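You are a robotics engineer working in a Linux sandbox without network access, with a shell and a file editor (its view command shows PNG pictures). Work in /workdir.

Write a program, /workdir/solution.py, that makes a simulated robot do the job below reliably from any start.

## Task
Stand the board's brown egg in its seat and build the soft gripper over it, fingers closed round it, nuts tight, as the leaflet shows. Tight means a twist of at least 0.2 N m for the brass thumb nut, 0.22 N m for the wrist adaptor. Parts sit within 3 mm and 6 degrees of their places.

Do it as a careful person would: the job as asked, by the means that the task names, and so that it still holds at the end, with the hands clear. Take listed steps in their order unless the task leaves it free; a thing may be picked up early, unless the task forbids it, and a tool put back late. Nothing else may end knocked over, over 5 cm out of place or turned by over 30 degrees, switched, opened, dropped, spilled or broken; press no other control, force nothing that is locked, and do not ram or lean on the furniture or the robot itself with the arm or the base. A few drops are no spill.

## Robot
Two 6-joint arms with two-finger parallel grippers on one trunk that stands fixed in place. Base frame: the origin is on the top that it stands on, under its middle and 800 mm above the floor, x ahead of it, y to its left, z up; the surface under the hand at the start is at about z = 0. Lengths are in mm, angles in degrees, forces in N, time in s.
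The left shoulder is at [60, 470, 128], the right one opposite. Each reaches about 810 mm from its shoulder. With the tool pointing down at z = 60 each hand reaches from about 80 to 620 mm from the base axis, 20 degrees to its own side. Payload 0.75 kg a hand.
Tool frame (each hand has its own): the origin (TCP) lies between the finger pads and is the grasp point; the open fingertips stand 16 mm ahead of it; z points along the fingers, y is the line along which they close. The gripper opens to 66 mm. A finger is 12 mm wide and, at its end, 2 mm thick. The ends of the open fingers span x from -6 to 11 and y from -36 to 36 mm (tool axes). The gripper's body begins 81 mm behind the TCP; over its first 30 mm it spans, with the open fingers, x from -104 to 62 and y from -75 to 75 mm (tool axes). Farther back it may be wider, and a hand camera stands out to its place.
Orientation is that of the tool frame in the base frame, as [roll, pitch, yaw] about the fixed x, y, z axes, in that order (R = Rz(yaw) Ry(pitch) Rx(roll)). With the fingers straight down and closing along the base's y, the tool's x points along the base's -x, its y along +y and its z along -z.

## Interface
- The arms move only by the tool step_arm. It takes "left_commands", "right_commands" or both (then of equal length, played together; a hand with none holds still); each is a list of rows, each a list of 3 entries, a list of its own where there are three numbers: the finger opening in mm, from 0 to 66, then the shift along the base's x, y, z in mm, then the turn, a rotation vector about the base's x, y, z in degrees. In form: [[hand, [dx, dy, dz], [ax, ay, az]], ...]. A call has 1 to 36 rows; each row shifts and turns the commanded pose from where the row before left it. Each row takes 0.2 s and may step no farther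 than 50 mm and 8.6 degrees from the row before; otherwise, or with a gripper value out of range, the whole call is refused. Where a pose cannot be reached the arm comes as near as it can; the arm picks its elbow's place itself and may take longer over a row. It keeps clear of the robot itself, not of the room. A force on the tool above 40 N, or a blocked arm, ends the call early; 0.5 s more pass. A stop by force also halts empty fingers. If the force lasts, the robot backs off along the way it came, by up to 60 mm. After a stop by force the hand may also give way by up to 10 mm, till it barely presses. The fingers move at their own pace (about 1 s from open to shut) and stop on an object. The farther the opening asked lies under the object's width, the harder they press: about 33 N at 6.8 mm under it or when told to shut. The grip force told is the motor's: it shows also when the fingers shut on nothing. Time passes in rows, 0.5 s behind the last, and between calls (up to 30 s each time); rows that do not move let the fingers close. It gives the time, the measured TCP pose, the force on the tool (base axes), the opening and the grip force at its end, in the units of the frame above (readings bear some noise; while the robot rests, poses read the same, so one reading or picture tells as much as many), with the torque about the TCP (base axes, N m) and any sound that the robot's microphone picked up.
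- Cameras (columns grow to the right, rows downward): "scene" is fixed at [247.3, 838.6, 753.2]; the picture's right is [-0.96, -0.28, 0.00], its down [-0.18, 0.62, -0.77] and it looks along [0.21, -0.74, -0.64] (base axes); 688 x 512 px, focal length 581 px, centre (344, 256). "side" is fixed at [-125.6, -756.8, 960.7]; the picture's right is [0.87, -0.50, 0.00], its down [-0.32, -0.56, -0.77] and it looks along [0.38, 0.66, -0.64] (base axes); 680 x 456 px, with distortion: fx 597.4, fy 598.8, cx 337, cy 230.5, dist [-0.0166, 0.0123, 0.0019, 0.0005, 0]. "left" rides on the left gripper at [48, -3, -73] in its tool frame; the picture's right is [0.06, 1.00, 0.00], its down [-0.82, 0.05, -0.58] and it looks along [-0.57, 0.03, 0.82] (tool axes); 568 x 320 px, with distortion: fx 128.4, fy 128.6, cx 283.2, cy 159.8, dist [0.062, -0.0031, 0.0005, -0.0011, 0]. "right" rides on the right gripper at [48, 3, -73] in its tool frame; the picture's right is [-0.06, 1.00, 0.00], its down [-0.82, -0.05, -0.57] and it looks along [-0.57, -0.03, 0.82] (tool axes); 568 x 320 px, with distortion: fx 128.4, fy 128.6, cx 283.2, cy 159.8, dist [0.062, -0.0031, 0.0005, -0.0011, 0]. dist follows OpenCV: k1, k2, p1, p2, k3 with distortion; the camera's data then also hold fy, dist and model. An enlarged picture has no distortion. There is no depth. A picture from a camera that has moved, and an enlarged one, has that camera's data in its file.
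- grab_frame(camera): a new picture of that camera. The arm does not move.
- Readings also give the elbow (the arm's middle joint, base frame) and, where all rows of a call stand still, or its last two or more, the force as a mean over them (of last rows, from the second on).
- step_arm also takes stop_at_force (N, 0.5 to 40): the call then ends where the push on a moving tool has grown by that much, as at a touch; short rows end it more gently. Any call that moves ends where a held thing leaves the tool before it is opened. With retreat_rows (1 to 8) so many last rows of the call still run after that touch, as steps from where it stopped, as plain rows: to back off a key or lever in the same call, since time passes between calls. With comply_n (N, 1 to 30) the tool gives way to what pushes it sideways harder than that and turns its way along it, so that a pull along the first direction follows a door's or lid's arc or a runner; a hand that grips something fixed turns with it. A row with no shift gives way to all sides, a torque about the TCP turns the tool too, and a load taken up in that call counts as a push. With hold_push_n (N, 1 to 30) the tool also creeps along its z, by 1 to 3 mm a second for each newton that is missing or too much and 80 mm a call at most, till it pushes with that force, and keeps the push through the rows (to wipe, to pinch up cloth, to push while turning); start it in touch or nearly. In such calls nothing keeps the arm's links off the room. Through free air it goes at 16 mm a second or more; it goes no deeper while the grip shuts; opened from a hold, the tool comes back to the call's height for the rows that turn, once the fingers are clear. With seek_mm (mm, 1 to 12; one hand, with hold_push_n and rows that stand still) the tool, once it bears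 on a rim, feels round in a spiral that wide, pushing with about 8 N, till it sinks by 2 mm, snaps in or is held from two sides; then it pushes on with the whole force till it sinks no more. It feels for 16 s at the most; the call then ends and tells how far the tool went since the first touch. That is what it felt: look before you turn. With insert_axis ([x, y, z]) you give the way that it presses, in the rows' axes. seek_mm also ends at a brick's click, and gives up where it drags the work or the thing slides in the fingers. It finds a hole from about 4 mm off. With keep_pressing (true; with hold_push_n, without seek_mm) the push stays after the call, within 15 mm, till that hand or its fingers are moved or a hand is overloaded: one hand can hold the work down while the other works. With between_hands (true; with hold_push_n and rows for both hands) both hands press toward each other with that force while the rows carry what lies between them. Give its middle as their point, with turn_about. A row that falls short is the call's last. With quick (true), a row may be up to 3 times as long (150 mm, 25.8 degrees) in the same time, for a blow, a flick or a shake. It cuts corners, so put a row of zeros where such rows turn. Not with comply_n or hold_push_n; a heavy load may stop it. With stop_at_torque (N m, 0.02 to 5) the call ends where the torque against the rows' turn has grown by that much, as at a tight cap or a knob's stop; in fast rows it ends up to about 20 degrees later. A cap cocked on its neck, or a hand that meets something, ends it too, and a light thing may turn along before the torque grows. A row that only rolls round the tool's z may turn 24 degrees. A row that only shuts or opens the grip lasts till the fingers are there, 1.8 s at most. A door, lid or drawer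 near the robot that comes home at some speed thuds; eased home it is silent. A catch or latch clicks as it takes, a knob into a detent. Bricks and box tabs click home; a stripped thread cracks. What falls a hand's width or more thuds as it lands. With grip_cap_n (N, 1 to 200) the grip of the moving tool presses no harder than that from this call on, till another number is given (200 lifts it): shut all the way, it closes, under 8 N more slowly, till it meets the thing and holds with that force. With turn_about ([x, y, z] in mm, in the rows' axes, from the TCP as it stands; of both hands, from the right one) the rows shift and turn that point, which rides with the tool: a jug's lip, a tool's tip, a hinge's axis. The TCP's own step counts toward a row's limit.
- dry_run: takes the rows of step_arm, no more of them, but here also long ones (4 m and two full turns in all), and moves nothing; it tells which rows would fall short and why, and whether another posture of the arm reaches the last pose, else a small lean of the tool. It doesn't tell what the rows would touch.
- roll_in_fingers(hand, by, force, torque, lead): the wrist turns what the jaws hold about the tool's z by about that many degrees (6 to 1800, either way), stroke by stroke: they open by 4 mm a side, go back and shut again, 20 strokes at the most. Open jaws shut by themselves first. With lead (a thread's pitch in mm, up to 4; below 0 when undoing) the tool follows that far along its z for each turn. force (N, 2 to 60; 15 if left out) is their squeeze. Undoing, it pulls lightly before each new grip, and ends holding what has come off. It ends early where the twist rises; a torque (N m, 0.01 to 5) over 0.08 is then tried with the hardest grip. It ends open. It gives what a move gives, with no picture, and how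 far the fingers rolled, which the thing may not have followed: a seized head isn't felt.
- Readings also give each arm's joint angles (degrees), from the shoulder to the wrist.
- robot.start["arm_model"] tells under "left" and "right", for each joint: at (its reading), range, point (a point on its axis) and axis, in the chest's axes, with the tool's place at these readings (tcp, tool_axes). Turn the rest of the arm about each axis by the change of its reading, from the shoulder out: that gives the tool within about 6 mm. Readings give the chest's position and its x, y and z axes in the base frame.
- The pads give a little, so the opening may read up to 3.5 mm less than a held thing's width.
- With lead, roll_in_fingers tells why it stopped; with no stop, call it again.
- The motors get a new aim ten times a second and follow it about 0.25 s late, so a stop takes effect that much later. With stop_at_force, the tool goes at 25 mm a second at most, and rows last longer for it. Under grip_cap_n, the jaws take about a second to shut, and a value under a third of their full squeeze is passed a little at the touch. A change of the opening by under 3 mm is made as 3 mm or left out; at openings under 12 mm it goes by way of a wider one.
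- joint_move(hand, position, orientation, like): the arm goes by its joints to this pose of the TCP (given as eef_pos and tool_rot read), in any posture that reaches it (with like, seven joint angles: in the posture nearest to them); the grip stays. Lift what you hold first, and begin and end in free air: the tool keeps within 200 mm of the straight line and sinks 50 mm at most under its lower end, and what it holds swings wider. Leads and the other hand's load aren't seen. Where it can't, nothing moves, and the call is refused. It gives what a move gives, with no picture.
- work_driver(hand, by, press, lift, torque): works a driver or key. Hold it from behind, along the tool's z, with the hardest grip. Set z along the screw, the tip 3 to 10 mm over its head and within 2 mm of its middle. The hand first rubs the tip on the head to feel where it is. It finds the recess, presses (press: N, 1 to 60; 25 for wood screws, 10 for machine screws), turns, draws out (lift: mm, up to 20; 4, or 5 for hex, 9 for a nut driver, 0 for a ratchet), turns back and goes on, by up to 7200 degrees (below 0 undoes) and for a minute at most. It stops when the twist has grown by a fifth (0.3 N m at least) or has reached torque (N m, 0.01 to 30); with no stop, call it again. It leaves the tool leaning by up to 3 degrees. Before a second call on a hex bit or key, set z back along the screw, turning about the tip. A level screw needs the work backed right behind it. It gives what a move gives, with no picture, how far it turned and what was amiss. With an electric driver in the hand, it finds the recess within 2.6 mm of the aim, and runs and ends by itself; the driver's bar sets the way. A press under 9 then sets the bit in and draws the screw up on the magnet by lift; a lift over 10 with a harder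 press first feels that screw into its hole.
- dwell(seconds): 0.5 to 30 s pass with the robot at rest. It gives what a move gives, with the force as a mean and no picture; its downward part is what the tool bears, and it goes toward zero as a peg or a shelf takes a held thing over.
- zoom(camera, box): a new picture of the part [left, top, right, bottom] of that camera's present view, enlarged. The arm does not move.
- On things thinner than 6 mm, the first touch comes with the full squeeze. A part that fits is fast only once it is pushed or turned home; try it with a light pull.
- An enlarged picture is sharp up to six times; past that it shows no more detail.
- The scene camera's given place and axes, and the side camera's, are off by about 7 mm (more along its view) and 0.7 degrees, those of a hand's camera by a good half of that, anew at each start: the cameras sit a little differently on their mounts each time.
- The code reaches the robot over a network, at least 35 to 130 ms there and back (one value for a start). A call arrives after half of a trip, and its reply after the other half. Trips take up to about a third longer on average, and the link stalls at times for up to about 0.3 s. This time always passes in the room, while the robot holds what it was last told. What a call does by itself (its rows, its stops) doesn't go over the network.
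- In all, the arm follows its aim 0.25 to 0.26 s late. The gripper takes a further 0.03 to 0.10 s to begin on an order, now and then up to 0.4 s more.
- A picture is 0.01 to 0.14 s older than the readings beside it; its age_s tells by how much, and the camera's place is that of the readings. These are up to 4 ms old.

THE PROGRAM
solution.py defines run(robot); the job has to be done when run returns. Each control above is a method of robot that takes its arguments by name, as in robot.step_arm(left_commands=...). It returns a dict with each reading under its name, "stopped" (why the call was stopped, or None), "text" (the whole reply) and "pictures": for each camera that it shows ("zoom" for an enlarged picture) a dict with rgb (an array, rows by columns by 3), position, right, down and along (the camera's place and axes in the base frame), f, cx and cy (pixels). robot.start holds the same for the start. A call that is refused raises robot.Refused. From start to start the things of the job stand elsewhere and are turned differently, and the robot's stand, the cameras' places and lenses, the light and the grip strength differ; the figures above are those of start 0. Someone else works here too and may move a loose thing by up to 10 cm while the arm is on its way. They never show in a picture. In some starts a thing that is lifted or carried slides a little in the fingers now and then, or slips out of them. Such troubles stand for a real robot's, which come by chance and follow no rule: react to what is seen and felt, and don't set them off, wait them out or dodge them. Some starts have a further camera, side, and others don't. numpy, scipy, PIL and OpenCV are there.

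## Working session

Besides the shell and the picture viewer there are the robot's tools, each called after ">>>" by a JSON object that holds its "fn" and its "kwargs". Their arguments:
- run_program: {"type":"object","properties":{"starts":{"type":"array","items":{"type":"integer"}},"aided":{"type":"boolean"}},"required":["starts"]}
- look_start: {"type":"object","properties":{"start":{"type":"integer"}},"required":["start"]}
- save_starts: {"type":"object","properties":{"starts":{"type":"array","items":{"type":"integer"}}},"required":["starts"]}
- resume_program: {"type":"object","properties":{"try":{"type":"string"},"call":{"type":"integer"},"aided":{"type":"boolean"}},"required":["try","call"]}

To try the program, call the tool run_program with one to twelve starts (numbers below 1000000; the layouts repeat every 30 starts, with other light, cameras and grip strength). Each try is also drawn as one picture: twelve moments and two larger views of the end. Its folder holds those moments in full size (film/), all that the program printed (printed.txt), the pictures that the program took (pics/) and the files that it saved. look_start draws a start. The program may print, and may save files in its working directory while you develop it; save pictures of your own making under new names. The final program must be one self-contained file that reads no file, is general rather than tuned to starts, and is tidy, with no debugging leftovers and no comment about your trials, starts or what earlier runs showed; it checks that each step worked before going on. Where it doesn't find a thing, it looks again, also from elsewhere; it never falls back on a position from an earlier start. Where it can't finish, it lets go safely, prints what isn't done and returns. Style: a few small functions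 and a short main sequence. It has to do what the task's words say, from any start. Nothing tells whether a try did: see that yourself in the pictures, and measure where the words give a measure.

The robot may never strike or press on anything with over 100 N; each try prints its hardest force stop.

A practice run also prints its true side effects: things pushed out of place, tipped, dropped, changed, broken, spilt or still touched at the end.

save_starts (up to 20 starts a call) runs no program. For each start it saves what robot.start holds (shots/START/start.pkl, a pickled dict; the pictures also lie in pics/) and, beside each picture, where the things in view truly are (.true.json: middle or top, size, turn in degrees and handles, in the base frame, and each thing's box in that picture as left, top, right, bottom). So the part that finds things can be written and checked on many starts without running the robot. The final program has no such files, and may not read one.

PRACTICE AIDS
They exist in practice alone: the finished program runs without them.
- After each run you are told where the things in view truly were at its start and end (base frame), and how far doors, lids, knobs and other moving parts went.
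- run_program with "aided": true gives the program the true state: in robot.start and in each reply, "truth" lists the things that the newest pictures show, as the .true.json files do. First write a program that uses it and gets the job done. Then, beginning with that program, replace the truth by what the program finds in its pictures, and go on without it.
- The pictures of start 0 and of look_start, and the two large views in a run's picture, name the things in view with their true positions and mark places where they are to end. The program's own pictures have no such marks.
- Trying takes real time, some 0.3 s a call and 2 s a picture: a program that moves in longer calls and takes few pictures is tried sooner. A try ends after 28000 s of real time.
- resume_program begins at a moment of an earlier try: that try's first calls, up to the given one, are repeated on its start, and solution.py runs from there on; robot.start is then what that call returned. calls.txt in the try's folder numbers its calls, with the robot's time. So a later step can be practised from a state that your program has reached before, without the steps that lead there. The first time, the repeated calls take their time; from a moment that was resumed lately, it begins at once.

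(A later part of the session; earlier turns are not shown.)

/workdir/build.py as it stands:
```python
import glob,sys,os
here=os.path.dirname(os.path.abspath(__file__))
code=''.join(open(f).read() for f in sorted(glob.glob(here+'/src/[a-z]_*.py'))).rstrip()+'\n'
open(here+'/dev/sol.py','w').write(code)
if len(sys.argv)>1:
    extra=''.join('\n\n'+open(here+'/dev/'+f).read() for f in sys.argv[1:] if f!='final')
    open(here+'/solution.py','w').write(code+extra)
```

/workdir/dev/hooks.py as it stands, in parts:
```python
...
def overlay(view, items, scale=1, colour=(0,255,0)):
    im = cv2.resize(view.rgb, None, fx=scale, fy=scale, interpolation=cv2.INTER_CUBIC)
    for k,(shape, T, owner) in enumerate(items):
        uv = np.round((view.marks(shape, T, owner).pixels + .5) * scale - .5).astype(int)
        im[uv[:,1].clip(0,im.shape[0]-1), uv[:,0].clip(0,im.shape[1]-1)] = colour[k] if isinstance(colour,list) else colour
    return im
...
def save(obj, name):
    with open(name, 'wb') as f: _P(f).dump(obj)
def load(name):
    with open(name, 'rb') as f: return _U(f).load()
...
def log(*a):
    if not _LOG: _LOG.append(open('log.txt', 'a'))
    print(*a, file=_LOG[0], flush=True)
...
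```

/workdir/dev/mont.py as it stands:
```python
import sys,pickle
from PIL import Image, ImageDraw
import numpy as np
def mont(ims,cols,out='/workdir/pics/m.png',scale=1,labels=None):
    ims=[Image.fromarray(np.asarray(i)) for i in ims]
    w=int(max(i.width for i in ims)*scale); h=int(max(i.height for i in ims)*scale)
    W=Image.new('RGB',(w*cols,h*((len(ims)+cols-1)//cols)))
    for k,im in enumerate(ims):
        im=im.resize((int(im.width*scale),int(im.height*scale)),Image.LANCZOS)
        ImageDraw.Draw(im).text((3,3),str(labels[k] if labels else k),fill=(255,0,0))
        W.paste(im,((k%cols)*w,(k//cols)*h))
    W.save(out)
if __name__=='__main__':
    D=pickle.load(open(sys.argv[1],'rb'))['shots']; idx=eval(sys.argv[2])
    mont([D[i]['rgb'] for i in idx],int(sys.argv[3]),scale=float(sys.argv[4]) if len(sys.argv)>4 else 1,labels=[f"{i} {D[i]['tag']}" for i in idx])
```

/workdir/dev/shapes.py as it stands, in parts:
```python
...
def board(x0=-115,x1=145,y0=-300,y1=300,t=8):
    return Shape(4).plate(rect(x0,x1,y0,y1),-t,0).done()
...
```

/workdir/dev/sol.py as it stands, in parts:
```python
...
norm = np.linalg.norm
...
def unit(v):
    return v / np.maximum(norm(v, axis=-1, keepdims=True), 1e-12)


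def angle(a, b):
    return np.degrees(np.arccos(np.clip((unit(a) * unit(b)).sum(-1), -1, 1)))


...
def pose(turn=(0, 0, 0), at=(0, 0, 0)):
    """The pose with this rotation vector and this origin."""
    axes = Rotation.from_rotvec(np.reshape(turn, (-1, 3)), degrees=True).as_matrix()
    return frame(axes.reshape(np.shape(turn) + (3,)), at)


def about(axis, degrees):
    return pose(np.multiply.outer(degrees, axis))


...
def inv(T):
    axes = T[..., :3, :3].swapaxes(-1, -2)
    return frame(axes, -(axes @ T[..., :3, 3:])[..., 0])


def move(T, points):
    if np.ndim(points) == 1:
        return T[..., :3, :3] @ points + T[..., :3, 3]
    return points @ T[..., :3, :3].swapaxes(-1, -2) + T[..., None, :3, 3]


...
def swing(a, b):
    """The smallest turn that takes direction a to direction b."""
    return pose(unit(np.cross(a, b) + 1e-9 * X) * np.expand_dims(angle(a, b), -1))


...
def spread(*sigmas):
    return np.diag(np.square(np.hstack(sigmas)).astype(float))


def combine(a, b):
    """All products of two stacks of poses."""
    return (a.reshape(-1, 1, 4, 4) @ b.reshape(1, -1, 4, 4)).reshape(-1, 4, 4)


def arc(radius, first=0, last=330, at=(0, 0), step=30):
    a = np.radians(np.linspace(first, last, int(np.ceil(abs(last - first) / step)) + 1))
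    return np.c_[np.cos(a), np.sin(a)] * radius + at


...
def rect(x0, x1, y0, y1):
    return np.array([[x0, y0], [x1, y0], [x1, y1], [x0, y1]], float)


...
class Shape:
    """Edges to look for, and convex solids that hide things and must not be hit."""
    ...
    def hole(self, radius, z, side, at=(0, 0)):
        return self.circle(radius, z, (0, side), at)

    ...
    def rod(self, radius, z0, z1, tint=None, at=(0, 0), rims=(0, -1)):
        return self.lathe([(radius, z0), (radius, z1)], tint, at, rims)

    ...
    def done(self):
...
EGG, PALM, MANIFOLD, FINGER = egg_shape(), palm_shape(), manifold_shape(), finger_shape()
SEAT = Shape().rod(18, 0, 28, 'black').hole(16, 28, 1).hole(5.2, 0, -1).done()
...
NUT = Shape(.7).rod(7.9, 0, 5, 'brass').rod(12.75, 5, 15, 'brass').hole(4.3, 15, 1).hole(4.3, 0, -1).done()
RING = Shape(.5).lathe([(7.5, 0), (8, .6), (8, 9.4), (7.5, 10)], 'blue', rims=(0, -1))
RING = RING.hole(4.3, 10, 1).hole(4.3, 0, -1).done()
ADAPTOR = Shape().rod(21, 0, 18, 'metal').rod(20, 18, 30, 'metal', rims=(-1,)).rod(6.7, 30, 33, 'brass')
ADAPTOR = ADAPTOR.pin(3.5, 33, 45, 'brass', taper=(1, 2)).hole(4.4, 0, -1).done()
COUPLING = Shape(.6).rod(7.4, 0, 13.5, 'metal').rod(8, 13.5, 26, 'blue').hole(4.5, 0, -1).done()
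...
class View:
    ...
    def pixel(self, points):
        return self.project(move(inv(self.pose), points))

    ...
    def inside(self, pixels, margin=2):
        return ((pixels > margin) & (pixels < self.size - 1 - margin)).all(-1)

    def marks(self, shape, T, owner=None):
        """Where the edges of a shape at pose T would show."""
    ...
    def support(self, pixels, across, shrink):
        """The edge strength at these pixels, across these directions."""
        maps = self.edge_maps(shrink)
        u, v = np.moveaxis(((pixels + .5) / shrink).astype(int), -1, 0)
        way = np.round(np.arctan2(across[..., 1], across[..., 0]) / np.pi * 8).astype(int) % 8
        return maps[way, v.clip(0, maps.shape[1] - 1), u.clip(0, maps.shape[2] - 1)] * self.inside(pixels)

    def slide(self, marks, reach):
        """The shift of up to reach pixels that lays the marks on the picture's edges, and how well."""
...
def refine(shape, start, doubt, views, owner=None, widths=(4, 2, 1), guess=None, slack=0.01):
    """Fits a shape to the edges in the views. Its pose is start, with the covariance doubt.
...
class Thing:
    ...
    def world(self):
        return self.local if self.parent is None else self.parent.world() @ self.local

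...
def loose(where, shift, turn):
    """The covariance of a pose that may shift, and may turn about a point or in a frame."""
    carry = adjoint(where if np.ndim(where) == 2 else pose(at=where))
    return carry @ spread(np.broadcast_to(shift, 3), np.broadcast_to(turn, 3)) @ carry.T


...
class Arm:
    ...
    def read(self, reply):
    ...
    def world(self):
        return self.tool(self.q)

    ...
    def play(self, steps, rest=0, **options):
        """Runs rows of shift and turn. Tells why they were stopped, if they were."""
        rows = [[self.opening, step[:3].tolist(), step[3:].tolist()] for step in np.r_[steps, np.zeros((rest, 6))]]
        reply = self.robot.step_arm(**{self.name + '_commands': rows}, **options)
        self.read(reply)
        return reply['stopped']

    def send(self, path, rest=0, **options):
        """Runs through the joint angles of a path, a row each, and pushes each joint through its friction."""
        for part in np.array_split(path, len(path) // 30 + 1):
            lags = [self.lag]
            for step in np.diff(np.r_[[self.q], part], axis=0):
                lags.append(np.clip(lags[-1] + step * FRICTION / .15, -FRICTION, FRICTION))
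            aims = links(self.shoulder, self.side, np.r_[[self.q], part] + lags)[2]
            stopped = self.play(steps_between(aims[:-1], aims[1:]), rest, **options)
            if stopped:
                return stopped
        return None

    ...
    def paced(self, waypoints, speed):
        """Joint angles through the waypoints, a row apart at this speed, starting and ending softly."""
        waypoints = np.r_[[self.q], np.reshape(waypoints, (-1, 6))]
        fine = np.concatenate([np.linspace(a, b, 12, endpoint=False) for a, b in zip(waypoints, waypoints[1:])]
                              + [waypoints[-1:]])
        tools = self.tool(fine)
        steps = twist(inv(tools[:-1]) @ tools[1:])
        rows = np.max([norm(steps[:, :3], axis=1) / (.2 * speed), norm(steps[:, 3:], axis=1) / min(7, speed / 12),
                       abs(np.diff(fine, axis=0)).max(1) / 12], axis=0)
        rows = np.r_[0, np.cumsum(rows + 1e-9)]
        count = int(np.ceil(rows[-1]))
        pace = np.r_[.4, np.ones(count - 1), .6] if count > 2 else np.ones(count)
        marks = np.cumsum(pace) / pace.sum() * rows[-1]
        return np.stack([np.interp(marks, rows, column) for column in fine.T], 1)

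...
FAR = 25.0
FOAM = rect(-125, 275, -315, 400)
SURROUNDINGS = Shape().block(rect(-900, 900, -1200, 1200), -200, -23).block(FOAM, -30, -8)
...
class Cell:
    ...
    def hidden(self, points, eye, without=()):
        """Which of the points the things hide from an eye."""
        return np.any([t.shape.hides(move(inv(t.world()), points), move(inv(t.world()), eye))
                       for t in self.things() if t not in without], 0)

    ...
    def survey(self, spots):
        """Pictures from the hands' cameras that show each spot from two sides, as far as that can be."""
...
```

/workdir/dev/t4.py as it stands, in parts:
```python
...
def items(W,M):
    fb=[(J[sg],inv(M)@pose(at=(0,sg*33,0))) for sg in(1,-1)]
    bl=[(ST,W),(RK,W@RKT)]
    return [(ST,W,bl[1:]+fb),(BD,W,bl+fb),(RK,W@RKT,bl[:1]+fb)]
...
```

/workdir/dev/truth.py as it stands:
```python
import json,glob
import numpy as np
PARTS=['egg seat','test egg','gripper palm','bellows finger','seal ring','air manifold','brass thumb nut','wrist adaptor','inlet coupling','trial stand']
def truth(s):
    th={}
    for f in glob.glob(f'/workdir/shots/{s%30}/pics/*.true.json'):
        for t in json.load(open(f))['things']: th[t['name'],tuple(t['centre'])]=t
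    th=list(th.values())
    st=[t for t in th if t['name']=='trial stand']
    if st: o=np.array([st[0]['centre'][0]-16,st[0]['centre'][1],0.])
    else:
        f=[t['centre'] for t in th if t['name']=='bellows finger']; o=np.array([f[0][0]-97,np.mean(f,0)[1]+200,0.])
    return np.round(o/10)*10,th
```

View /workdir/pics/leaf.png

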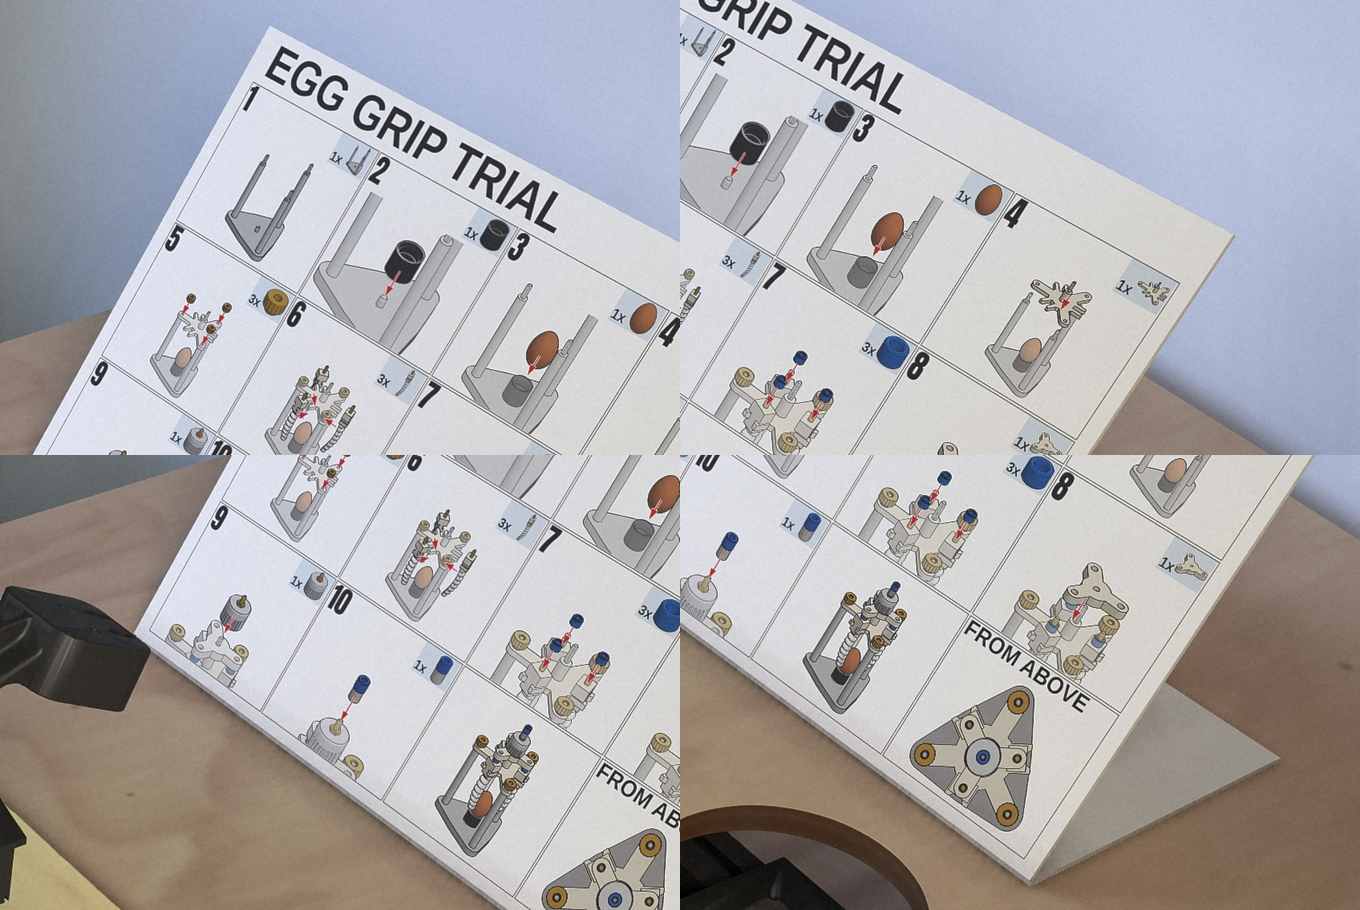

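```bash
cd /workdir/dev; export OMP_NUM_THREADS=1; cat > v3.py <<'E'
from sol import *
exec(open('hooks.py').read())
from mont import mont
c,out=load(sys.argv[1]+'/close.pkl')
mont([v.rgb for t,vs in out for v in vs],5,scale=.55,labels=[t['name'] for t,vs in out for v in vs])
for t,vs in out: print(t['name'],t['centre'],[v.pose[:3,3].round() for v in vs], [v.camera.name for v in vs])
E
python3 v3.py ../runs/021_start29
```

```text
wrist adaptor [470.0, -239.0, 42.0] [array([ 468., -386.,  192.]), array([ 489., -207.,  250.])] ['right', 'right']
seal ring [339.0, -229.0, 28.0] [array([ 383., -157.,  196.]), array([ 227., -167.,  162.])] ['right', 'right']
seal ring [274.0, -181.0, 28.0] [array([ 201., -138.,  194.]), array([ 360., -183.,  192.])] ['right', 'right']
air manifold [178.0, -119.0, 22.0] [array([ 291., -120.,  230.]), array([ 175., -287.,  197.])] ['right', 'right']
seal ring [199.0, -41.0, 28.0] [array([ 201., -172.,  157.]), array([229., -25., 211.])] ['right', 'right']
brass thumb nut [433.0, 53.0, 30.0] [array([421.,  17., 219.]), array([436., 187., 153.])] ['right', 'left']
inlet coupling [218.0, 108.0, 30.0] [array([337., 170., 167.]), array([206.,  76., 209.])] ['left', 'left']
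test egg [418.0, 167.0, 51.0] [array([336., 118., 232.]), array([472., 246., 231.])] ['left', 'left']
brass thumb nut [348.0, 181.0, 30.0] [array([426., 225., 193.]), array([275., 223., 201.])] ['left', 'left']
egg seat [235.0, 219.0, 37.0] [array([209., 232., 233.]), array([360., 285., 174.])] ['left', 'left']
brass thumb nut [179.0, 286.0, 13.0] [array([316., 287., 145.]), array([184., 196., 177.])] ['left', 'left']
gripper palm [433.0, 332.0, 52.0] [array([270., 231., 240.]), array([443., 375., 316.])] ['left', 'left']
```

View /workdir/pics/m.png

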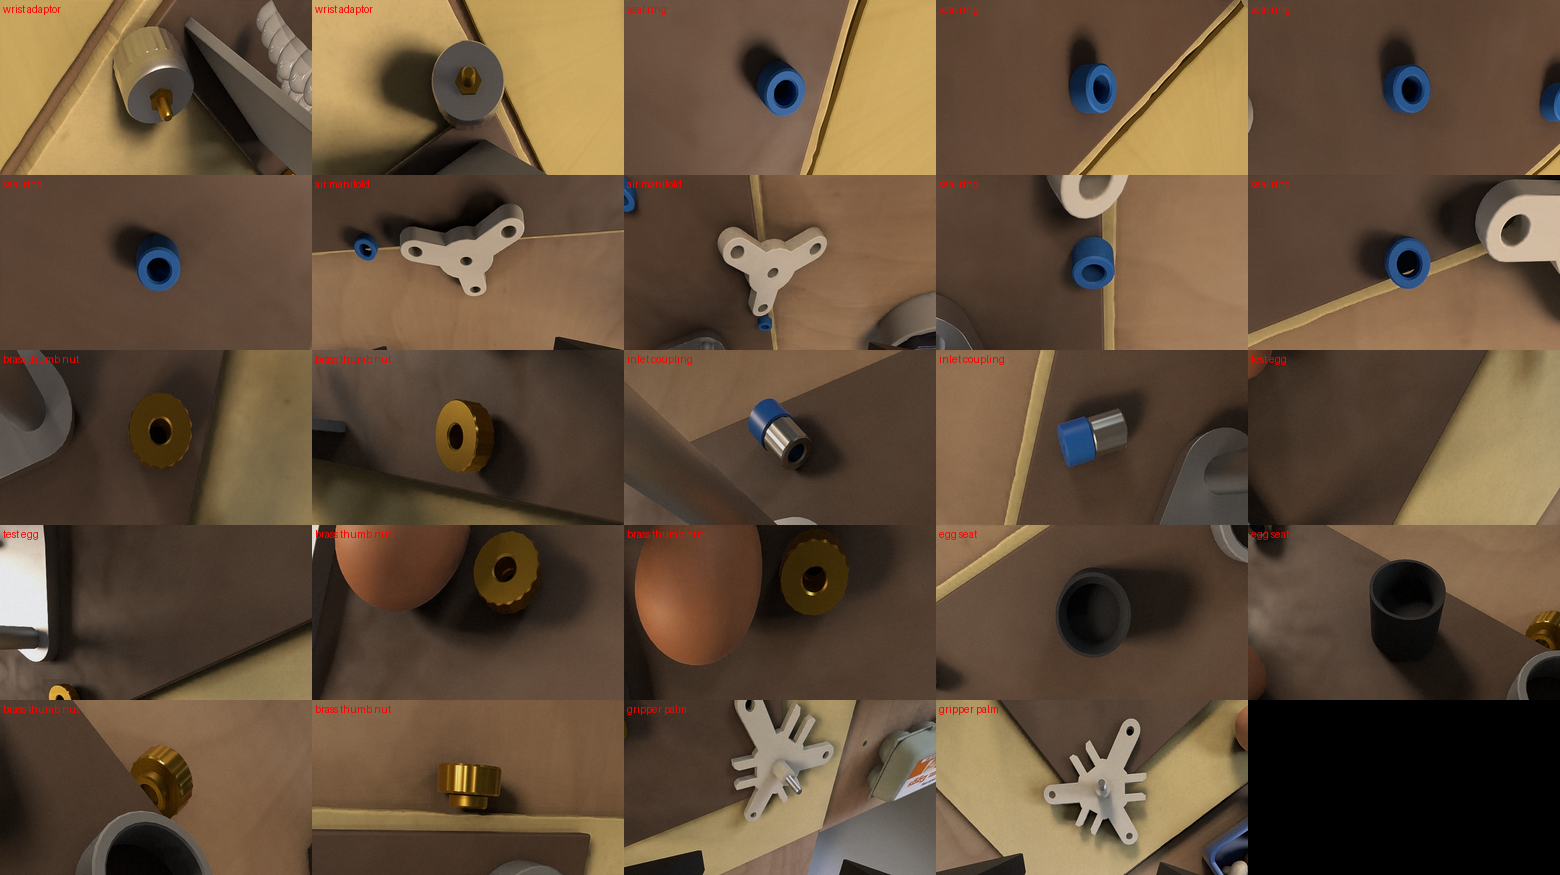

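```bash
cd /workdir; export OMP_NUM_THREADS=1; python3 - <<'E'
import re
p='src/e_arm.py'; s=open(p).read()
s=s.replace('''        rows = [[self.opening, step[:3].tolist(), step[3:].tolist()] for step in np.r_[steps, np.zeros((rest, 6))]]
''','''        splits = 1 + (norm(steps.reshape(-1, 2, 3), axis=2) / (49, 8.5)).max(1).astype(int)
        steps = np.r_[np.repeat(steps / splits[:, None], splits, 0), np.zeros((rest, 6))]
        rows = [[self.opening, step[:3].tolist(), step[3:].tolist()] for step in steps]
''').replace('len(path) // 30 + 1','len(path) // 28 + 1').replace('min(7, speed / 12)','min(6.5, speed / 12)')
open(p,'w').write(s)
E
python3 build.py; cd dev; cat > v4.py <<'E'
from sol import *
exec(open('hooks.py').read())
from mont import mont
ims=[]
for d in sys.argv[1:]:
    c,views=load(d+'/survey.pkl')
    xs,ys=np.arange(330,-330,-1.5),np.arange(520,-520,-1.5)
    P=np.stack(np.meshgrid(xs,ys,-8,indexing='ij'),-1)[:,:,0]
    P=move(c.board.world(),P)
    acc=np.zeros(P.shape[:2]+(3,));best=np.zeros(P.shape[:2])
    for v in views:
        uv=v.pixel(P).astype('f'); im=cv2.remap(v.rgb,uv,None,cv2.INTER_LINEAR)
        w=v.inside(uv)*unit(v.pose[:3,3]-P)[...,2]
        acc[w>best]=im[w>best]; best=np.maximum(best,w)
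    acc=acc.astype(np.uint8)
    f=lambda p:(int((520-p[1])/1.5),int((330-p[0])/1.5))
    cv2.polylines(acc,[np.array([f(p) for p in FOAM])],True,(255,0,0))
    ims.append(acc)
mont(ims,2,labels=sys.argv[1:])
E
python3 v4.py ../runs/021_start4 ../runs/021_start13 ../runs/021_start29 ../runs/021_start11
```

```text
(no output)
```

View /workdir/pics/m.png

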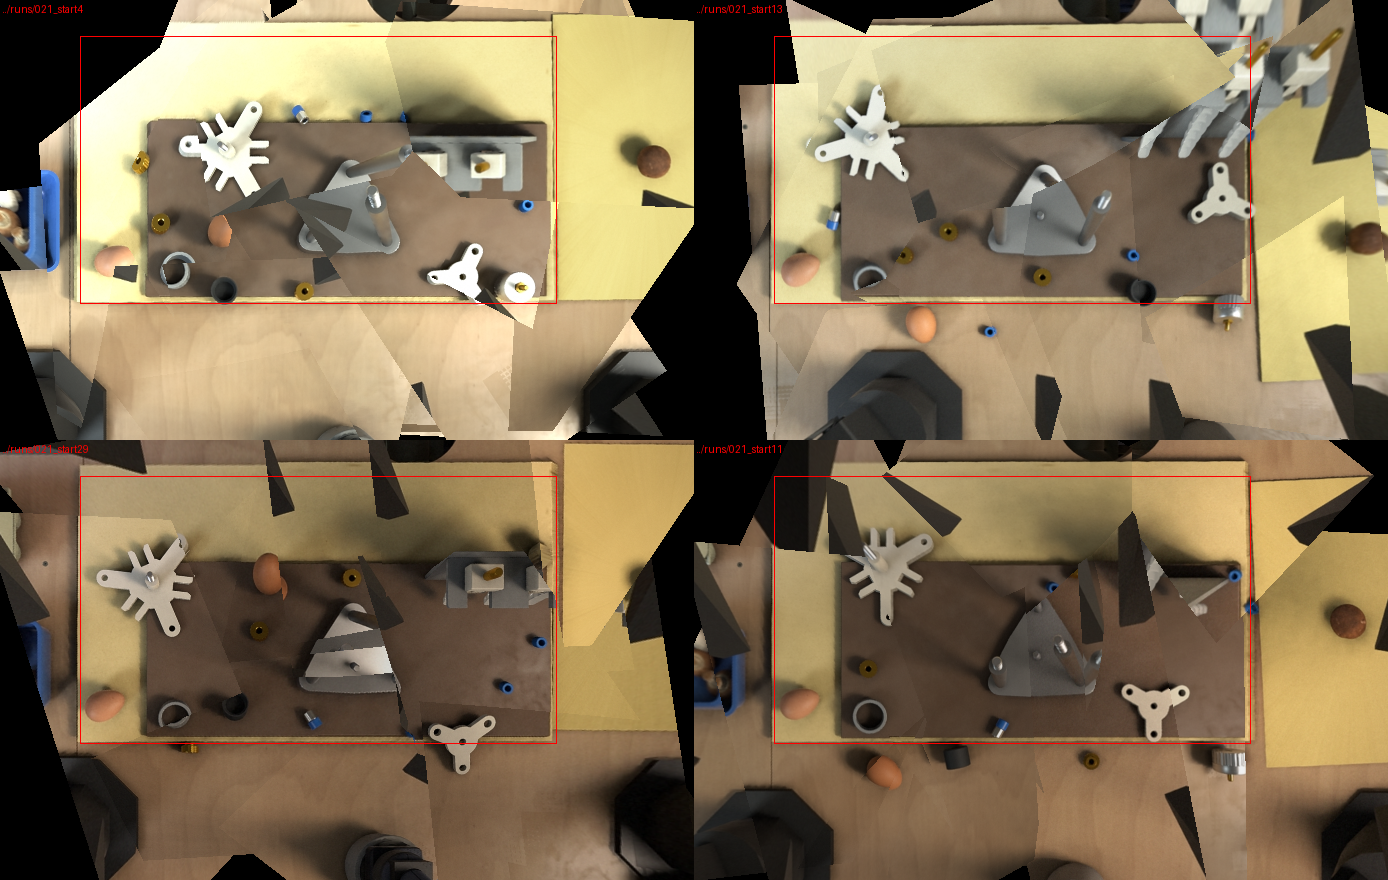

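```bash
cd /workdir/dev; export OMP_NUM_THREADS=1; cat > t15.py <<'E'
from sol import *
exec(open('hooks.py').read())
from mont import mont
D=[load('../runs/021_start%d/survey.pkl'%s) for s in (4,13,29,11)]
def edge(a,b,out,axis,rng,zs):
    for z in zs:
        res=[]
        for c,views in D:
            sc=[]
            for d in rng:
                t=np.linspace(0,1,150)[:,None]; P=np.array(a)*(1-t)+np.array(b)*t; P=np.c_[P,np.full(150,z)]; P[:,axis]=d
                tot=0
                for v in views:
                    W=move(c.board.world(),P); uv=v.pixel(W); tg=v.pixel(W+np.eye(3)[1-axis])-uv
                    tot+=v.support(uv,tg[:,::-1]*(1,-1),1).sum()
                sc.append(tot)
            res.append((rng[np.argmax(sc)],round(max(sc))))
        print(axis,z,res)
edge((0,-280),(0,380),0,0,np.arange(-135,-118,.5),(-8,-10))
edge((0,-280),(0,380),0,0,np.arange(280,310,.5),(-8,-10))
edge((150,0),(280,0),0,1,np.arange(-320,-300,.5),(-8,-10))
edge((-110,0),(280,0),0,1,np.arange(390,420,.5),(-8,-10))
ims=[]
for c,views in D:
    best=[]
    for r,h in [(r,h) for r in (22,23,24,25) for h in (12,14,16,18,20,22)]:
        S=Shape(1.5).rod(r,0,h).hole(r-4,h,1).done()
        f=refine(S,c.board.world()@pose(at=(-80,258,0)),spread(5,5,.01,.01,.01,.01),views,slack=.7)
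        best.append((round(f.score,2),r,h,(inv(c.board.world())@f.pose)[:2,3].round(1)))
    print(sorted(best,key=lambda b:-b[0])[:4])
c,out=load('../runs/021_start29/close.pkl')
E
python3 t15.py
```

```text
0 -8 [(np.float64(-121.5), 181), (np.float64(-121.5), 225), (np.float64(-121.5), 189), (np.float64(-121.5), 217)]
0 -10 [(np.float64(-121.5), 176), (np.float64(-121.5), 220), (np.float64(-121.5), 192), (np.float64(-121.5), 198)]
0 -8 [(np.float64(297.5), 128), (np.float64(293.0), 72), (np.float64(296.5), 138), (np.float64(297.5), 102)]
0 -10 [(np.float64(299.0), 138), (np.float64(294.0), 69), (np.float64(298.0), 163), (np.float64(298.5), 103)]
1 -8 [(np.float64(-307.0), 156), (np.float64(-305.5), 103), (np.float64(-308.0), 98), (np.float64(-307.0), 82)]
1 -10 [(np.float64(-307.0), 174), (np.float64(-307.5), 113), (np.float64(-306.5), 105), (np.float64(-307.5), 102)]
1 -8 [(np.float64(405.0), 86), (np.float64(404.5), 79), (np.float64(403.5), 104), (np.float64(403.5), 117)]
1 -10 [(np.float64(404.5), 91), (np.float64(405.5), 80), (np.float64(404.5), 111), (np.float64(404.5), 113)]
[(np.float64(0.86), 23, 14, array([-80.1, 257.9])), (np.float64(0.86), 23, 16, array([-80.5, 258. ])), (np.float64(0.86), 23, 18, array([-80.8, 258.2])), (np.float64(0.86), 24, 12, array([-79. , 257.3]))]
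[(np.float64(0.83), 23, 14, array([-81. , 258.4])), (np.float64(0.83), 23, 16, array([-81.1, 258.2])), (np.float64(0.82), 23, 12, array([-80.9, 258.7])), (np.float64(0.81), 23, 18, array([-81.3, 258. ]))]
[(np.float64(0.85), 23, 12, array([-79.9, 258. ])), (np.float64(0.85), 23, 14, array([-80. , 257.8])), (np.float64(0.85), 23, 16, array([-80.2, 257.6])), (np.float64(0.85), 23, 18, array([-80.3, 257.4]))]
[(np.float64(0.86), 23, 12, array([-80. , 257.6])), (np.float64(0.86), 23, 14, array([-80.1, 257.4])), (np.float64(0.86), 23, 16, array([-80.3, 257.2])), (np.float64(0.86), 24, 12, array([-80.1, 258.5]))]
```

```bash
cd /workdir; export OMP_NUM_THREADS=1; python3 - <<'E'
p='src/f_space.py'; s=open(p).read()
s=s.replace("FOAM = rect(-125, 275, -315, 400)","FOAM = rect(-122, 298, -307, 404)")
open(p,'w').write(s)
E
python3 build.py; cd dev; cat > t16.py <<'E'
from sol import *
exec(open('hooks.py').read())
np.set_printoptions(precision=0)
for s in (4,13,29,11):
    c,views=load('../runs/021_start%d/survey.pkl'%s)
    g=lambda x0,x1,y0,y1,z: move(c.board.world(),np.stack(np.meshgrid(np.arange(x0,x1,10),np.arange(y0,y1,10),z),-1).reshape(-1,3))
    print(s)
    for v in views+[k.first for k in c.fixed]:
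        o=[]
        for P in (g(-110,140,-295,295,0),g(150,290,-295,395,-8),g(-250,-130,-250,250,-23)):
            uv=v.pixel(P); ok=v.inside(uv); uv=uv[ok].astype(int)
            o.append(np.median(v.rgb[uv[:,1],uv[:,0]],0) if len(uv)>40 else '-')
        print(' ',v.camera.name,*o,'mean',v.rgb.mean((0,1)))
E
python3 t16.py
```

```text
4
  left [127. 109.  90.] [255. 254. 205.] [226. 201. 161.] mean [182. 166. 134.]
  left [130. 117.  97.] [201. 192. 132.] [224. 198. 159.] mean [162. 146. 118.]
  left [139. 125. 103.] [148. 143. 114.] [235. 204. 160.] mean [172. 156. 127.]
  left [117.  99.  79.] - [218. 190. 145.] mean [163. 147. 117.]
  left [142. 124. 101.] [211. 207. 155.] - mean [182. 173. 136.]
  left [122. 107.  88.] [254. 249. 179.] - mean [194. 185. 146.]
  left [139. 120.  99.] [255. 255. 221.] [253. 230. 191.] mean [188. 178. 152.]
  right [111.  92.  72.] [239. 227. 160.] [171. 148. 111.] mean [187. 168. 116.]
  right [134. 125. 115.] [233. 219. 153.] - mean [198. 185. 126.]
  left [125. 107.  84.] - [224. 196. 152.] mean [180. 159. 125.]
  scene [92. 76. 61.] [196. 177. 125.] [151. 124.  93.] mean [132. 120. 102.]
  side [79. 66. 52.] [105. 100.  80.] [126. 105.  78.] mean [115. 113. 108.]
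13
  left [111.  94.  77.] [223. 216. 167.] [179. 155. 122.] mean [142. 127. 102.]
  left [105.  89.  74.] [130. 132. 128.] [166. 145. 116.] mean [131. 120.  96.]
  left [118. 102.  84.] [210. 200. 145.] [181. 154. 118.] mean [131. 117.  94.]
  left [117. 100.  82.] [231. 222. 173.] [130. 104.  80.] mean [141. 129. 107.]
  left [115.  98.  81.] [140. 142. 114.] [183. 159. 126.] mean [136. 121. 100.]
  left [117.  98.  79.] [130. 129. 114.] [189. 163. 128.] mean [158. 141. 112.]
  left [129. 115. 101.] [170. 157. 108.] [170. 143. 110.] mean [136. 126. 103.]
  left [120. 105.  89.] [230. 221. 164.] [60. 57. 50.] mean [169. 159. 127.]
  left [107.  92.  78.] [207. 197. 142.] - mean [157. 149. 116.]
  left - - [197. 169. 131.] mean [149. 132. 106.]
  scene [91. 82. 70.] [201. 199. 152.] [162. 144. 115.] mean [135. 133. 120.]
  side [91. 81. 67.] [110. 106.  90.] [167. 144. 109.] mean [137. 132. 117.]
29
  left [77. 60. 47.] [143. 123.  81.] [136. 109.  83.] mean [96. 78. 59.]
  left [85. 63. 48.] - [118.  91.  66.] mean [109.  89.  67.]
  left [74. 56. 43.] [171. 155. 119.] [130. 100.  73.] mean [104.  82.  61.]
  left [68. 52. 40.] [153. 133.  89.] - mean [96. 80. 60.]
  left [75. 58. 47.] - [127.  99.  74.] mean [102.  81.  61.]
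  left [94. 74. 60.] [124. 105.  68.] [121.  93.  68.] mean [113.  93.  66.]
  left [93. 73. 58.] [72. 64. 46.] [126.  97.  71.] mean [97. 81. 62.]
  left [85. 66. 52.] [198. 175. 129.] [148. 115.  85.] mean [122. 102.  78.]
  left [89. 72. 59.] [127. 108.  69.] [118.  91.  68.] mean [99. 83. 64.]
  right [86. 67. 53.] [172. 145.  93.] - mean [160. 129.  84.]
  scene [115.  93.  75.] [197. 175. 120.] [207. 171. 134.] mean [137. 121.  99.]
  side [83. 65. 53.] [158. 138.  93.] [153. 117.  82.] mean [105.  89.  70.]
11
  left [76. 59. 46.] [154. 136.  95.] [134. 108.  82.] mean [100.  82.  63.]
  left [81. 67. 54.] [104.  92.  63.] [138. 113.  87.] mean [100.  82.  64.]
  left [102.  80.  63.] [87. 82. 65.] [150. 121.  90.] mean [131. 109.  83.]
  left [77. 60. 47.] - [135. 104.  76.] mean [107.  88.  65.]
  left [114.  95.  81.] [160. 140.  92.] - mean [132. 113.  81.]
  left [73. 57. 43.] [145. 129.  91.] [127.  99.  72.] mean [94. 76. 57.]
  left [74. 57. 44.] [153. 138. 107.] - mean [92. 75. 57.]
  right [91. 67. 50.] - [148. 113.  83.] mean [142. 114.  74.]
  right [98. 81. 65.] [186. 157. 102.] [175. 141. 107.] mean [146. 120.  85.]
  right [81. 64. 51.] [124. 107.  72.] [151. 115.  83.] mean [110.  88.  66.]
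  scene [90. 72. 56.] [195. 170. 113.] [146. 116.  84.] mean [126. 111.  89.]
  side [92. 68. 51.] [166. 136.  97.] [157. 114.  79.] mean [131. 111.  93.]
```

```bash
cd /workdir/dev; export OMP_NUM_THREADS=1; cat > t17.py <<'E'
from sol import *
exec(open('hooks.py').read())
from mont import mont
from truth import truth
S={'egg seat':SEAT,'test egg':EGG,'gripper palm':PALM,'seal ring':RING,'air manifold':MANIFOLD,'brass thumb nut':NUT,'wrist adaptor':ADAPTOR,'inlet coupling':COUPLING}
def directions(n):
    k=np.arange(n)+.5; z=1-2*k/n; a=k*2.39996
    return np.c_[np.sqrt(1-z*z)*np.cos(a),np.sqrt(1-z*z)*np.sin(a),z]
ROUND=swing(Z,np.r_[[Z,-Z],directions(110)])
FLAT=combine(swing(Z,np.r_[[Z],np.c_[arc(.4,0,300,step=60),np.ones(6)]]),about(Z,np.arange(0,120,12)))
def identify(shape,turns,centre,views):
    tries=[]
    for T in pose(at=centre)@turns@pose(at=-shape.middle):
        A=np.eye(3)*.02;b=np.zeros(3);tot=0
        for v in views:
            m=v.marks(shape,T)
            if len(m.weights)<6: continue
            gain=v.focal[0]/norm(v.pose[:3,3]-centre)
            sh,sc=v.slide(m,int(6*gain)+1); tot+=sc*m.weights.sum()**.5
            ax=v.pose[:3,:2]; A+=ax@ax.T; b+=ax@sh/gain
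        tries.append((tot,pose(at=np.linalg.solve(A,b))@T))
    tries.sort(key=lambda t:-t[0])
    fits=[refine(shape,T,loose(shape.middle,4,15),views,widths=(6,4,2.5,1.5,1),slack=1.5) for _,T in tries[:8]]
    return max(fits,key=lambda f:f.seen*(f.score-.45))
ims=[];R=[]
for s in (4,13,29):
    c,out=load('../runs/021_start%d/close.pkl'%s); o,_=truth(s)
    for t,vs in out:
        sh=S[t['name']]; t0=_time.time()
        for v in vs: v.pose=c.board.world()@v.on_board
        p=move(c.board.world(),np.array(t['centre'])-o-23*Z)
        f=identify(sh,FLAT if sh in (PALM,MANIFOLD) else ROUND,p,vs)
        print(s,t['name'],'score %.2f seen %d'%(f.score,f.seen),'d',move(f.pose,sh.middle)-p,'tilt %.0f'%angle(f.pose[:3,2],Z),t.get('tilt'),'%.1fs'%(_time.time()-t0))
        R.append((s,t['name'],f,vs))
        v=vs[0]; im=overlay(v,[(sh,f.pose,None)]); ims.append(im[:,124:444])
save(R,'id17.pkl')
mont(ims,9,scale=.55)
E
python3 t17.py
```

```text
4 seal ring score 0.78 seen 254 d [-0.5 -1.9 -0.5] tilt 176 0 0.9s
4 wrist adaptor score 0.70 seen 547 d [-0.4  0.6  1.3] tilt 1 0 1.2s
4 air manifold score 0.87 seen 561 d [-0.   0.9 -0.5] tilt 0 0 1.2s
4 seal ring score 0.77 seen 264 d [-1.6 -3.3 -2.2] tilt 148 33 0.9s
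4 brass thumb nut score 0.81 seen 349 d [ 0.4 -0.1 -1.4] tilt 1 0 1.4s
4 inlet coupling score 0.75 seen 295 d [-0.6  2.3 -0.9] tilt 114 114 1.3s
4 egg seat score 0.73 seen 549 d [ 0.5 -0.6  0.9] tilt 1 0 1.1s
4 gripper palm score 0.84 seen 1064 d [-0.3 -0.1  0.1] tilt 0 0 1.8s
4 test egg score 0.88 seen 46 d [-0.  -0.3  0.8] tilt 0 0 0.7s
4 brass thumb nut score 0.82 seen 359 d [0.1 0.2 1.5] tilt 0 0 1.3s
4 brass thumb nut score 0.77 seen 308 d [ 0.7  1.9 -4. ] tilt 44 43 1.5s
13 seal ring score 0.77 seen 242 d [ 0.9 -0.1 -2. ] tilt 109 68 1.0s
13 wrist adaptor score 0.66 seen 451 d [-2.7 -0.3 -0.5] tilt 89 90 1.4s
13 air manifold score 0.87 seen 565 d [ 0.1 -0.5 -0.4] tilt 0 0 1.3s
13 egg seat score 0.66 seen 540 d [-1.5  5.6  2.9] tilt 3 0 1.2s
13 seal ring score 0.64 seen 259 d [ 3.7  2.2 -1.2] tilt 4 0 1.0s
13 brass thumb nut score 0.73 seen 347 d [-1.1  1.5 -3.3] tilt 2 0 1.4s
13 seal ring score 0.79 seen 251 d [1.5 0.6 2.3] tilt 2 0 0.9s
13 brass thumb nut score 0.76 seen 362 d [-0.4  0.6  0. ] tilt 1 0 1.3s
13 test egg score 0.78 seen 146 d [-0.7  0.7  0.9] tilt 107 107 0.7s
13 brass thumb nut score 0.76 seen 353 d [-0.7  1.6 -1.7] tilt 1 0 1.4s
13 gripper palm score 0.71 seen 936 d [ 0.1 -0.5 -0.1] tilt 0 0 1.8s
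13 inlet coupling score 0.75 seen 291 d [-2.  -1.6 -2.1] tilt 89 90 1.3s
29 wrist adaptor score 0.74 seen 548 d [ 0.1  0.7 -2.1] tilt 17 17 1.3s
29 seal ring score 0.78 seen 254 d [1.4 0.4 1.9] tilt 178 0 0.9s
29 seal ring score 0.76 seen 252 d [ 1.7 -0.9  3.8] tilt 178 0 0.9s
29 air manifold score 0.82 seen 587 d [13.2 11.1  4.3] tilt 24 24 1.3s
29 seal ring score 0.75 seen 242 d [ 2.3 -0.5  4.3] tilt 4 0 0.9s
29 brass thumb nut score 0.79 seen 354 d [ 0.9  0.7 -1.5] tilt 1 0 1.3s
29 inlet coupling score 0.73 seen 320 d [ 1.2 -1.4  1.1] tilt 88 88 1.3s
29 test egg score 0.13 seen 158 d [ 0.2 -3.  -5.8] tilt 63 0 0.7s
29 brass thumb nut score 0.30 seen 265 d [ 1.2 -1.3 -1.5] tilt 97 0 1.2s
29 egg seat score 0.74 seen 533 d [-1.4 -0.4  2.1] tilt 1 0 1.1s
29 brass thumb nut score 0.78 seen 313 d [-0.8 -1.2  0.9] tilt 90 90 1.3s
29 gripper palm score 0.30 seen 767 d [ 1.6  0.7 -1.5] tilt 23 0 2.0s
```

View /workdir/pics/m.png

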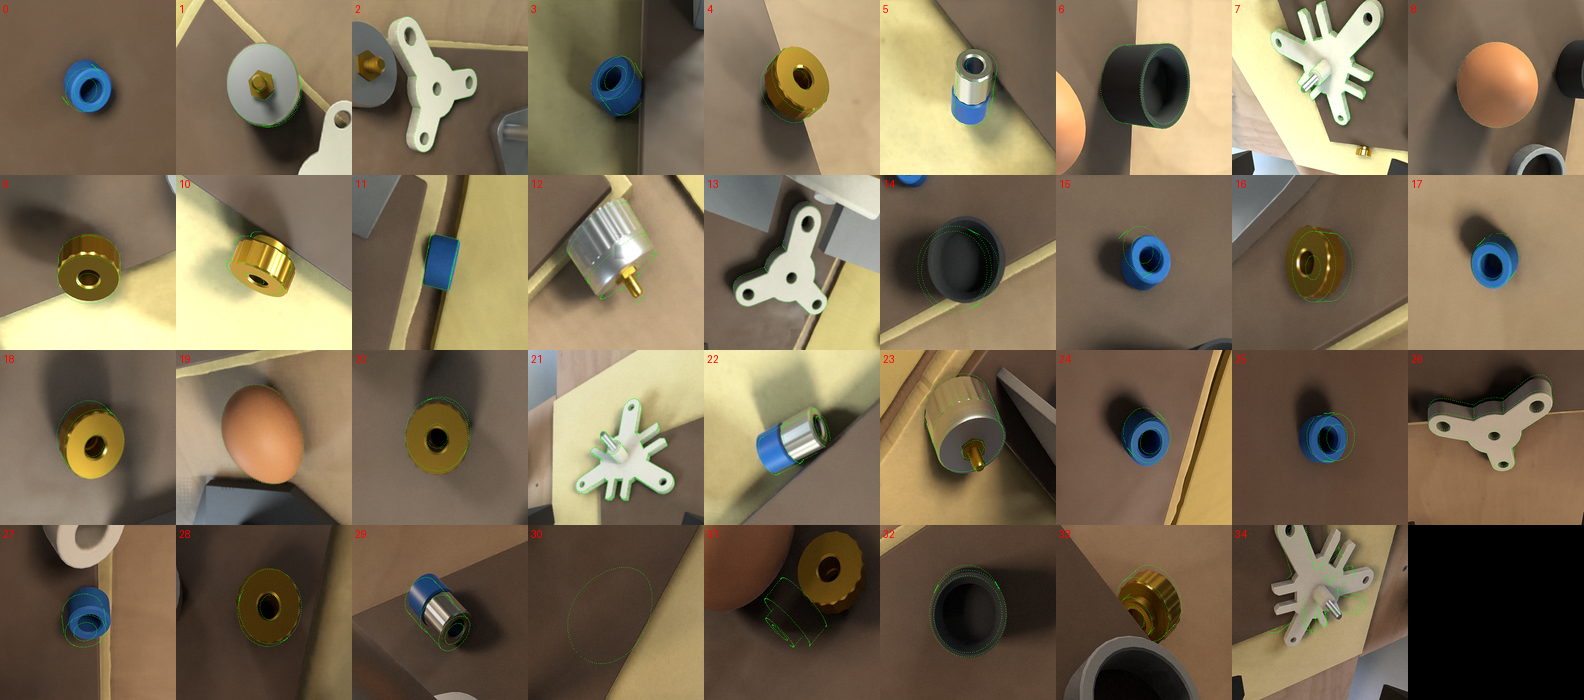

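```bash
cd /workdir/dev; export OMP_NUM_THREADS=1; cat > t18.py <<'E'
from sol import *
exec(open('hooks.py').read())
from truth import truth
np.set_printoptions(precision=2)
S={'egg seat':SEAT,'test egg':EGG,'gripper palm':PALM,'seal ring':RING,'air manifold':MANIFOLD,'brass thumb nut':NUT,'wrist adaptor':ADAPTOR,'inlet coupling':COUPLING}
R=load('id17.pkl'); data={}
def feat(rgb,ref):
    l=np.log((rgb+6.)/(ref+6.)); return np.stack([l.mean(-1),l[...,0]-l[...,1],l[...,1]-l[...,2]],-1)
for s in (4,13,29):
    c,views=load('../runs/021_start%d/survey.pkl'%s)
    g=lambda x0,x1,y0,y1,z: move(c.board.world(),np.stack(np.meshgrid(np.arange(x0,x1,10),np.arange(y0,y1,10),z),-1).reshape(-1,3))
    ref={}
    def px(v,P):
        P=P[~c.hidden(P+Z,v.pose[:3,3])]
        uv=v.pixel(P); ok=v.inside(uv); uv=uv[ok].astype(int); return v.rgb[uv[:,1],uv[:,0]]
    for a in c.arms: ref[a.name]=np.median(np.concatenate([px(v,g(-110,140,-295,295,0)) for v in [a.camera.first]+views if v.camera.name==a.name]),0); print(s,a.name,ref[a.name],np.median(px(a.camera.first,g(-110,140,-295,295,0)),0))
    for v in views:
        for n,P in (('board',g(-110,140,-295,295,0)),('foam',g(150,290,-295,395,-8)),('table',g(-220,-130,-250,250,-23))):
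            data.setdefault((n,s),[]).append(feat(px(v,P),ref[v.camera.name]))
    for s2,name,f,vs in R:
        if s2!=s or f.score<.6: continue
        sh=S[name]
        for v in vs:
            T=refine(sh,f.pose,loose(sh.middle,3,.1),[v],widths=(8,4,2,1)).pose
            lab=np.full(v.rgb.shape[:2],-1,np.int16)
            order=np.argsort(-norm(move(T,sh.balls[:,:3])-v.pose[:3,3],axis=1))
            for k in order: cv2.fillConvexPoly(lab,cv2.convexHull(v.pixel(move(T,sh.corners[k])).round().astype(np.int32)),int(k))
            for k in order:
                m=cv2.erode((lab==k).astype(np.uint8),np.ones((5,5)))>0
                data.setdefault((str(sh.tints[k]),s),[]).append(feat(v.rgb[m],ref[v.camera.name]))
for k in sorted(data):
    d=np.concatenate(data[k]); print('%-14s'%str(k),*np.percentile(d,(5,25,50,75,95),axis=0).T)
save(data,'tints.pkl')
col={'board':(120,80,60),'foam':(220,220,0),'table':(255,180,150),'blue':(0,80,255),'brass':(255,160,0),'shell':(255,0,0),'white':(255,255,255),'black':(0,160,0),'metal':(0,255,255)}
im=np.zeros((600,1400,3),np.uint8); rng=np.random.default_rng(0); pts=[]
for (n,s),d in data.items():
    if n in col:
        d=np.concatenate(d); pts+=[(x,col[n]) for x in d[rng.integers(len(d),size=1500)]]
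for i in rng.permutation(len(pts)):
    (l,a,b),k=pts[i]
    im[int(np.clip(300-a*350,0,599)),int(np.clip(280+b*280,0,699))]=k
    im[int(np.clip(300-l*190,0,599)),700+int(np.clip(280+b*280,0,699))]=k
from PIL import Image; Image.fromarray(cv2.dilate(im,np.ones((2,2)))).save('../pics/m.png')
E
python3 t18.py
```

```text
Traceback (most recent call last):
  File "/workdir/dev/t18.py", line 6, in <module>
    R=load('id17.pkl'); data={}
  File "<string>", line 43, in load
TypeError: 'NoneType' object cannot be interpreted as an integer
```

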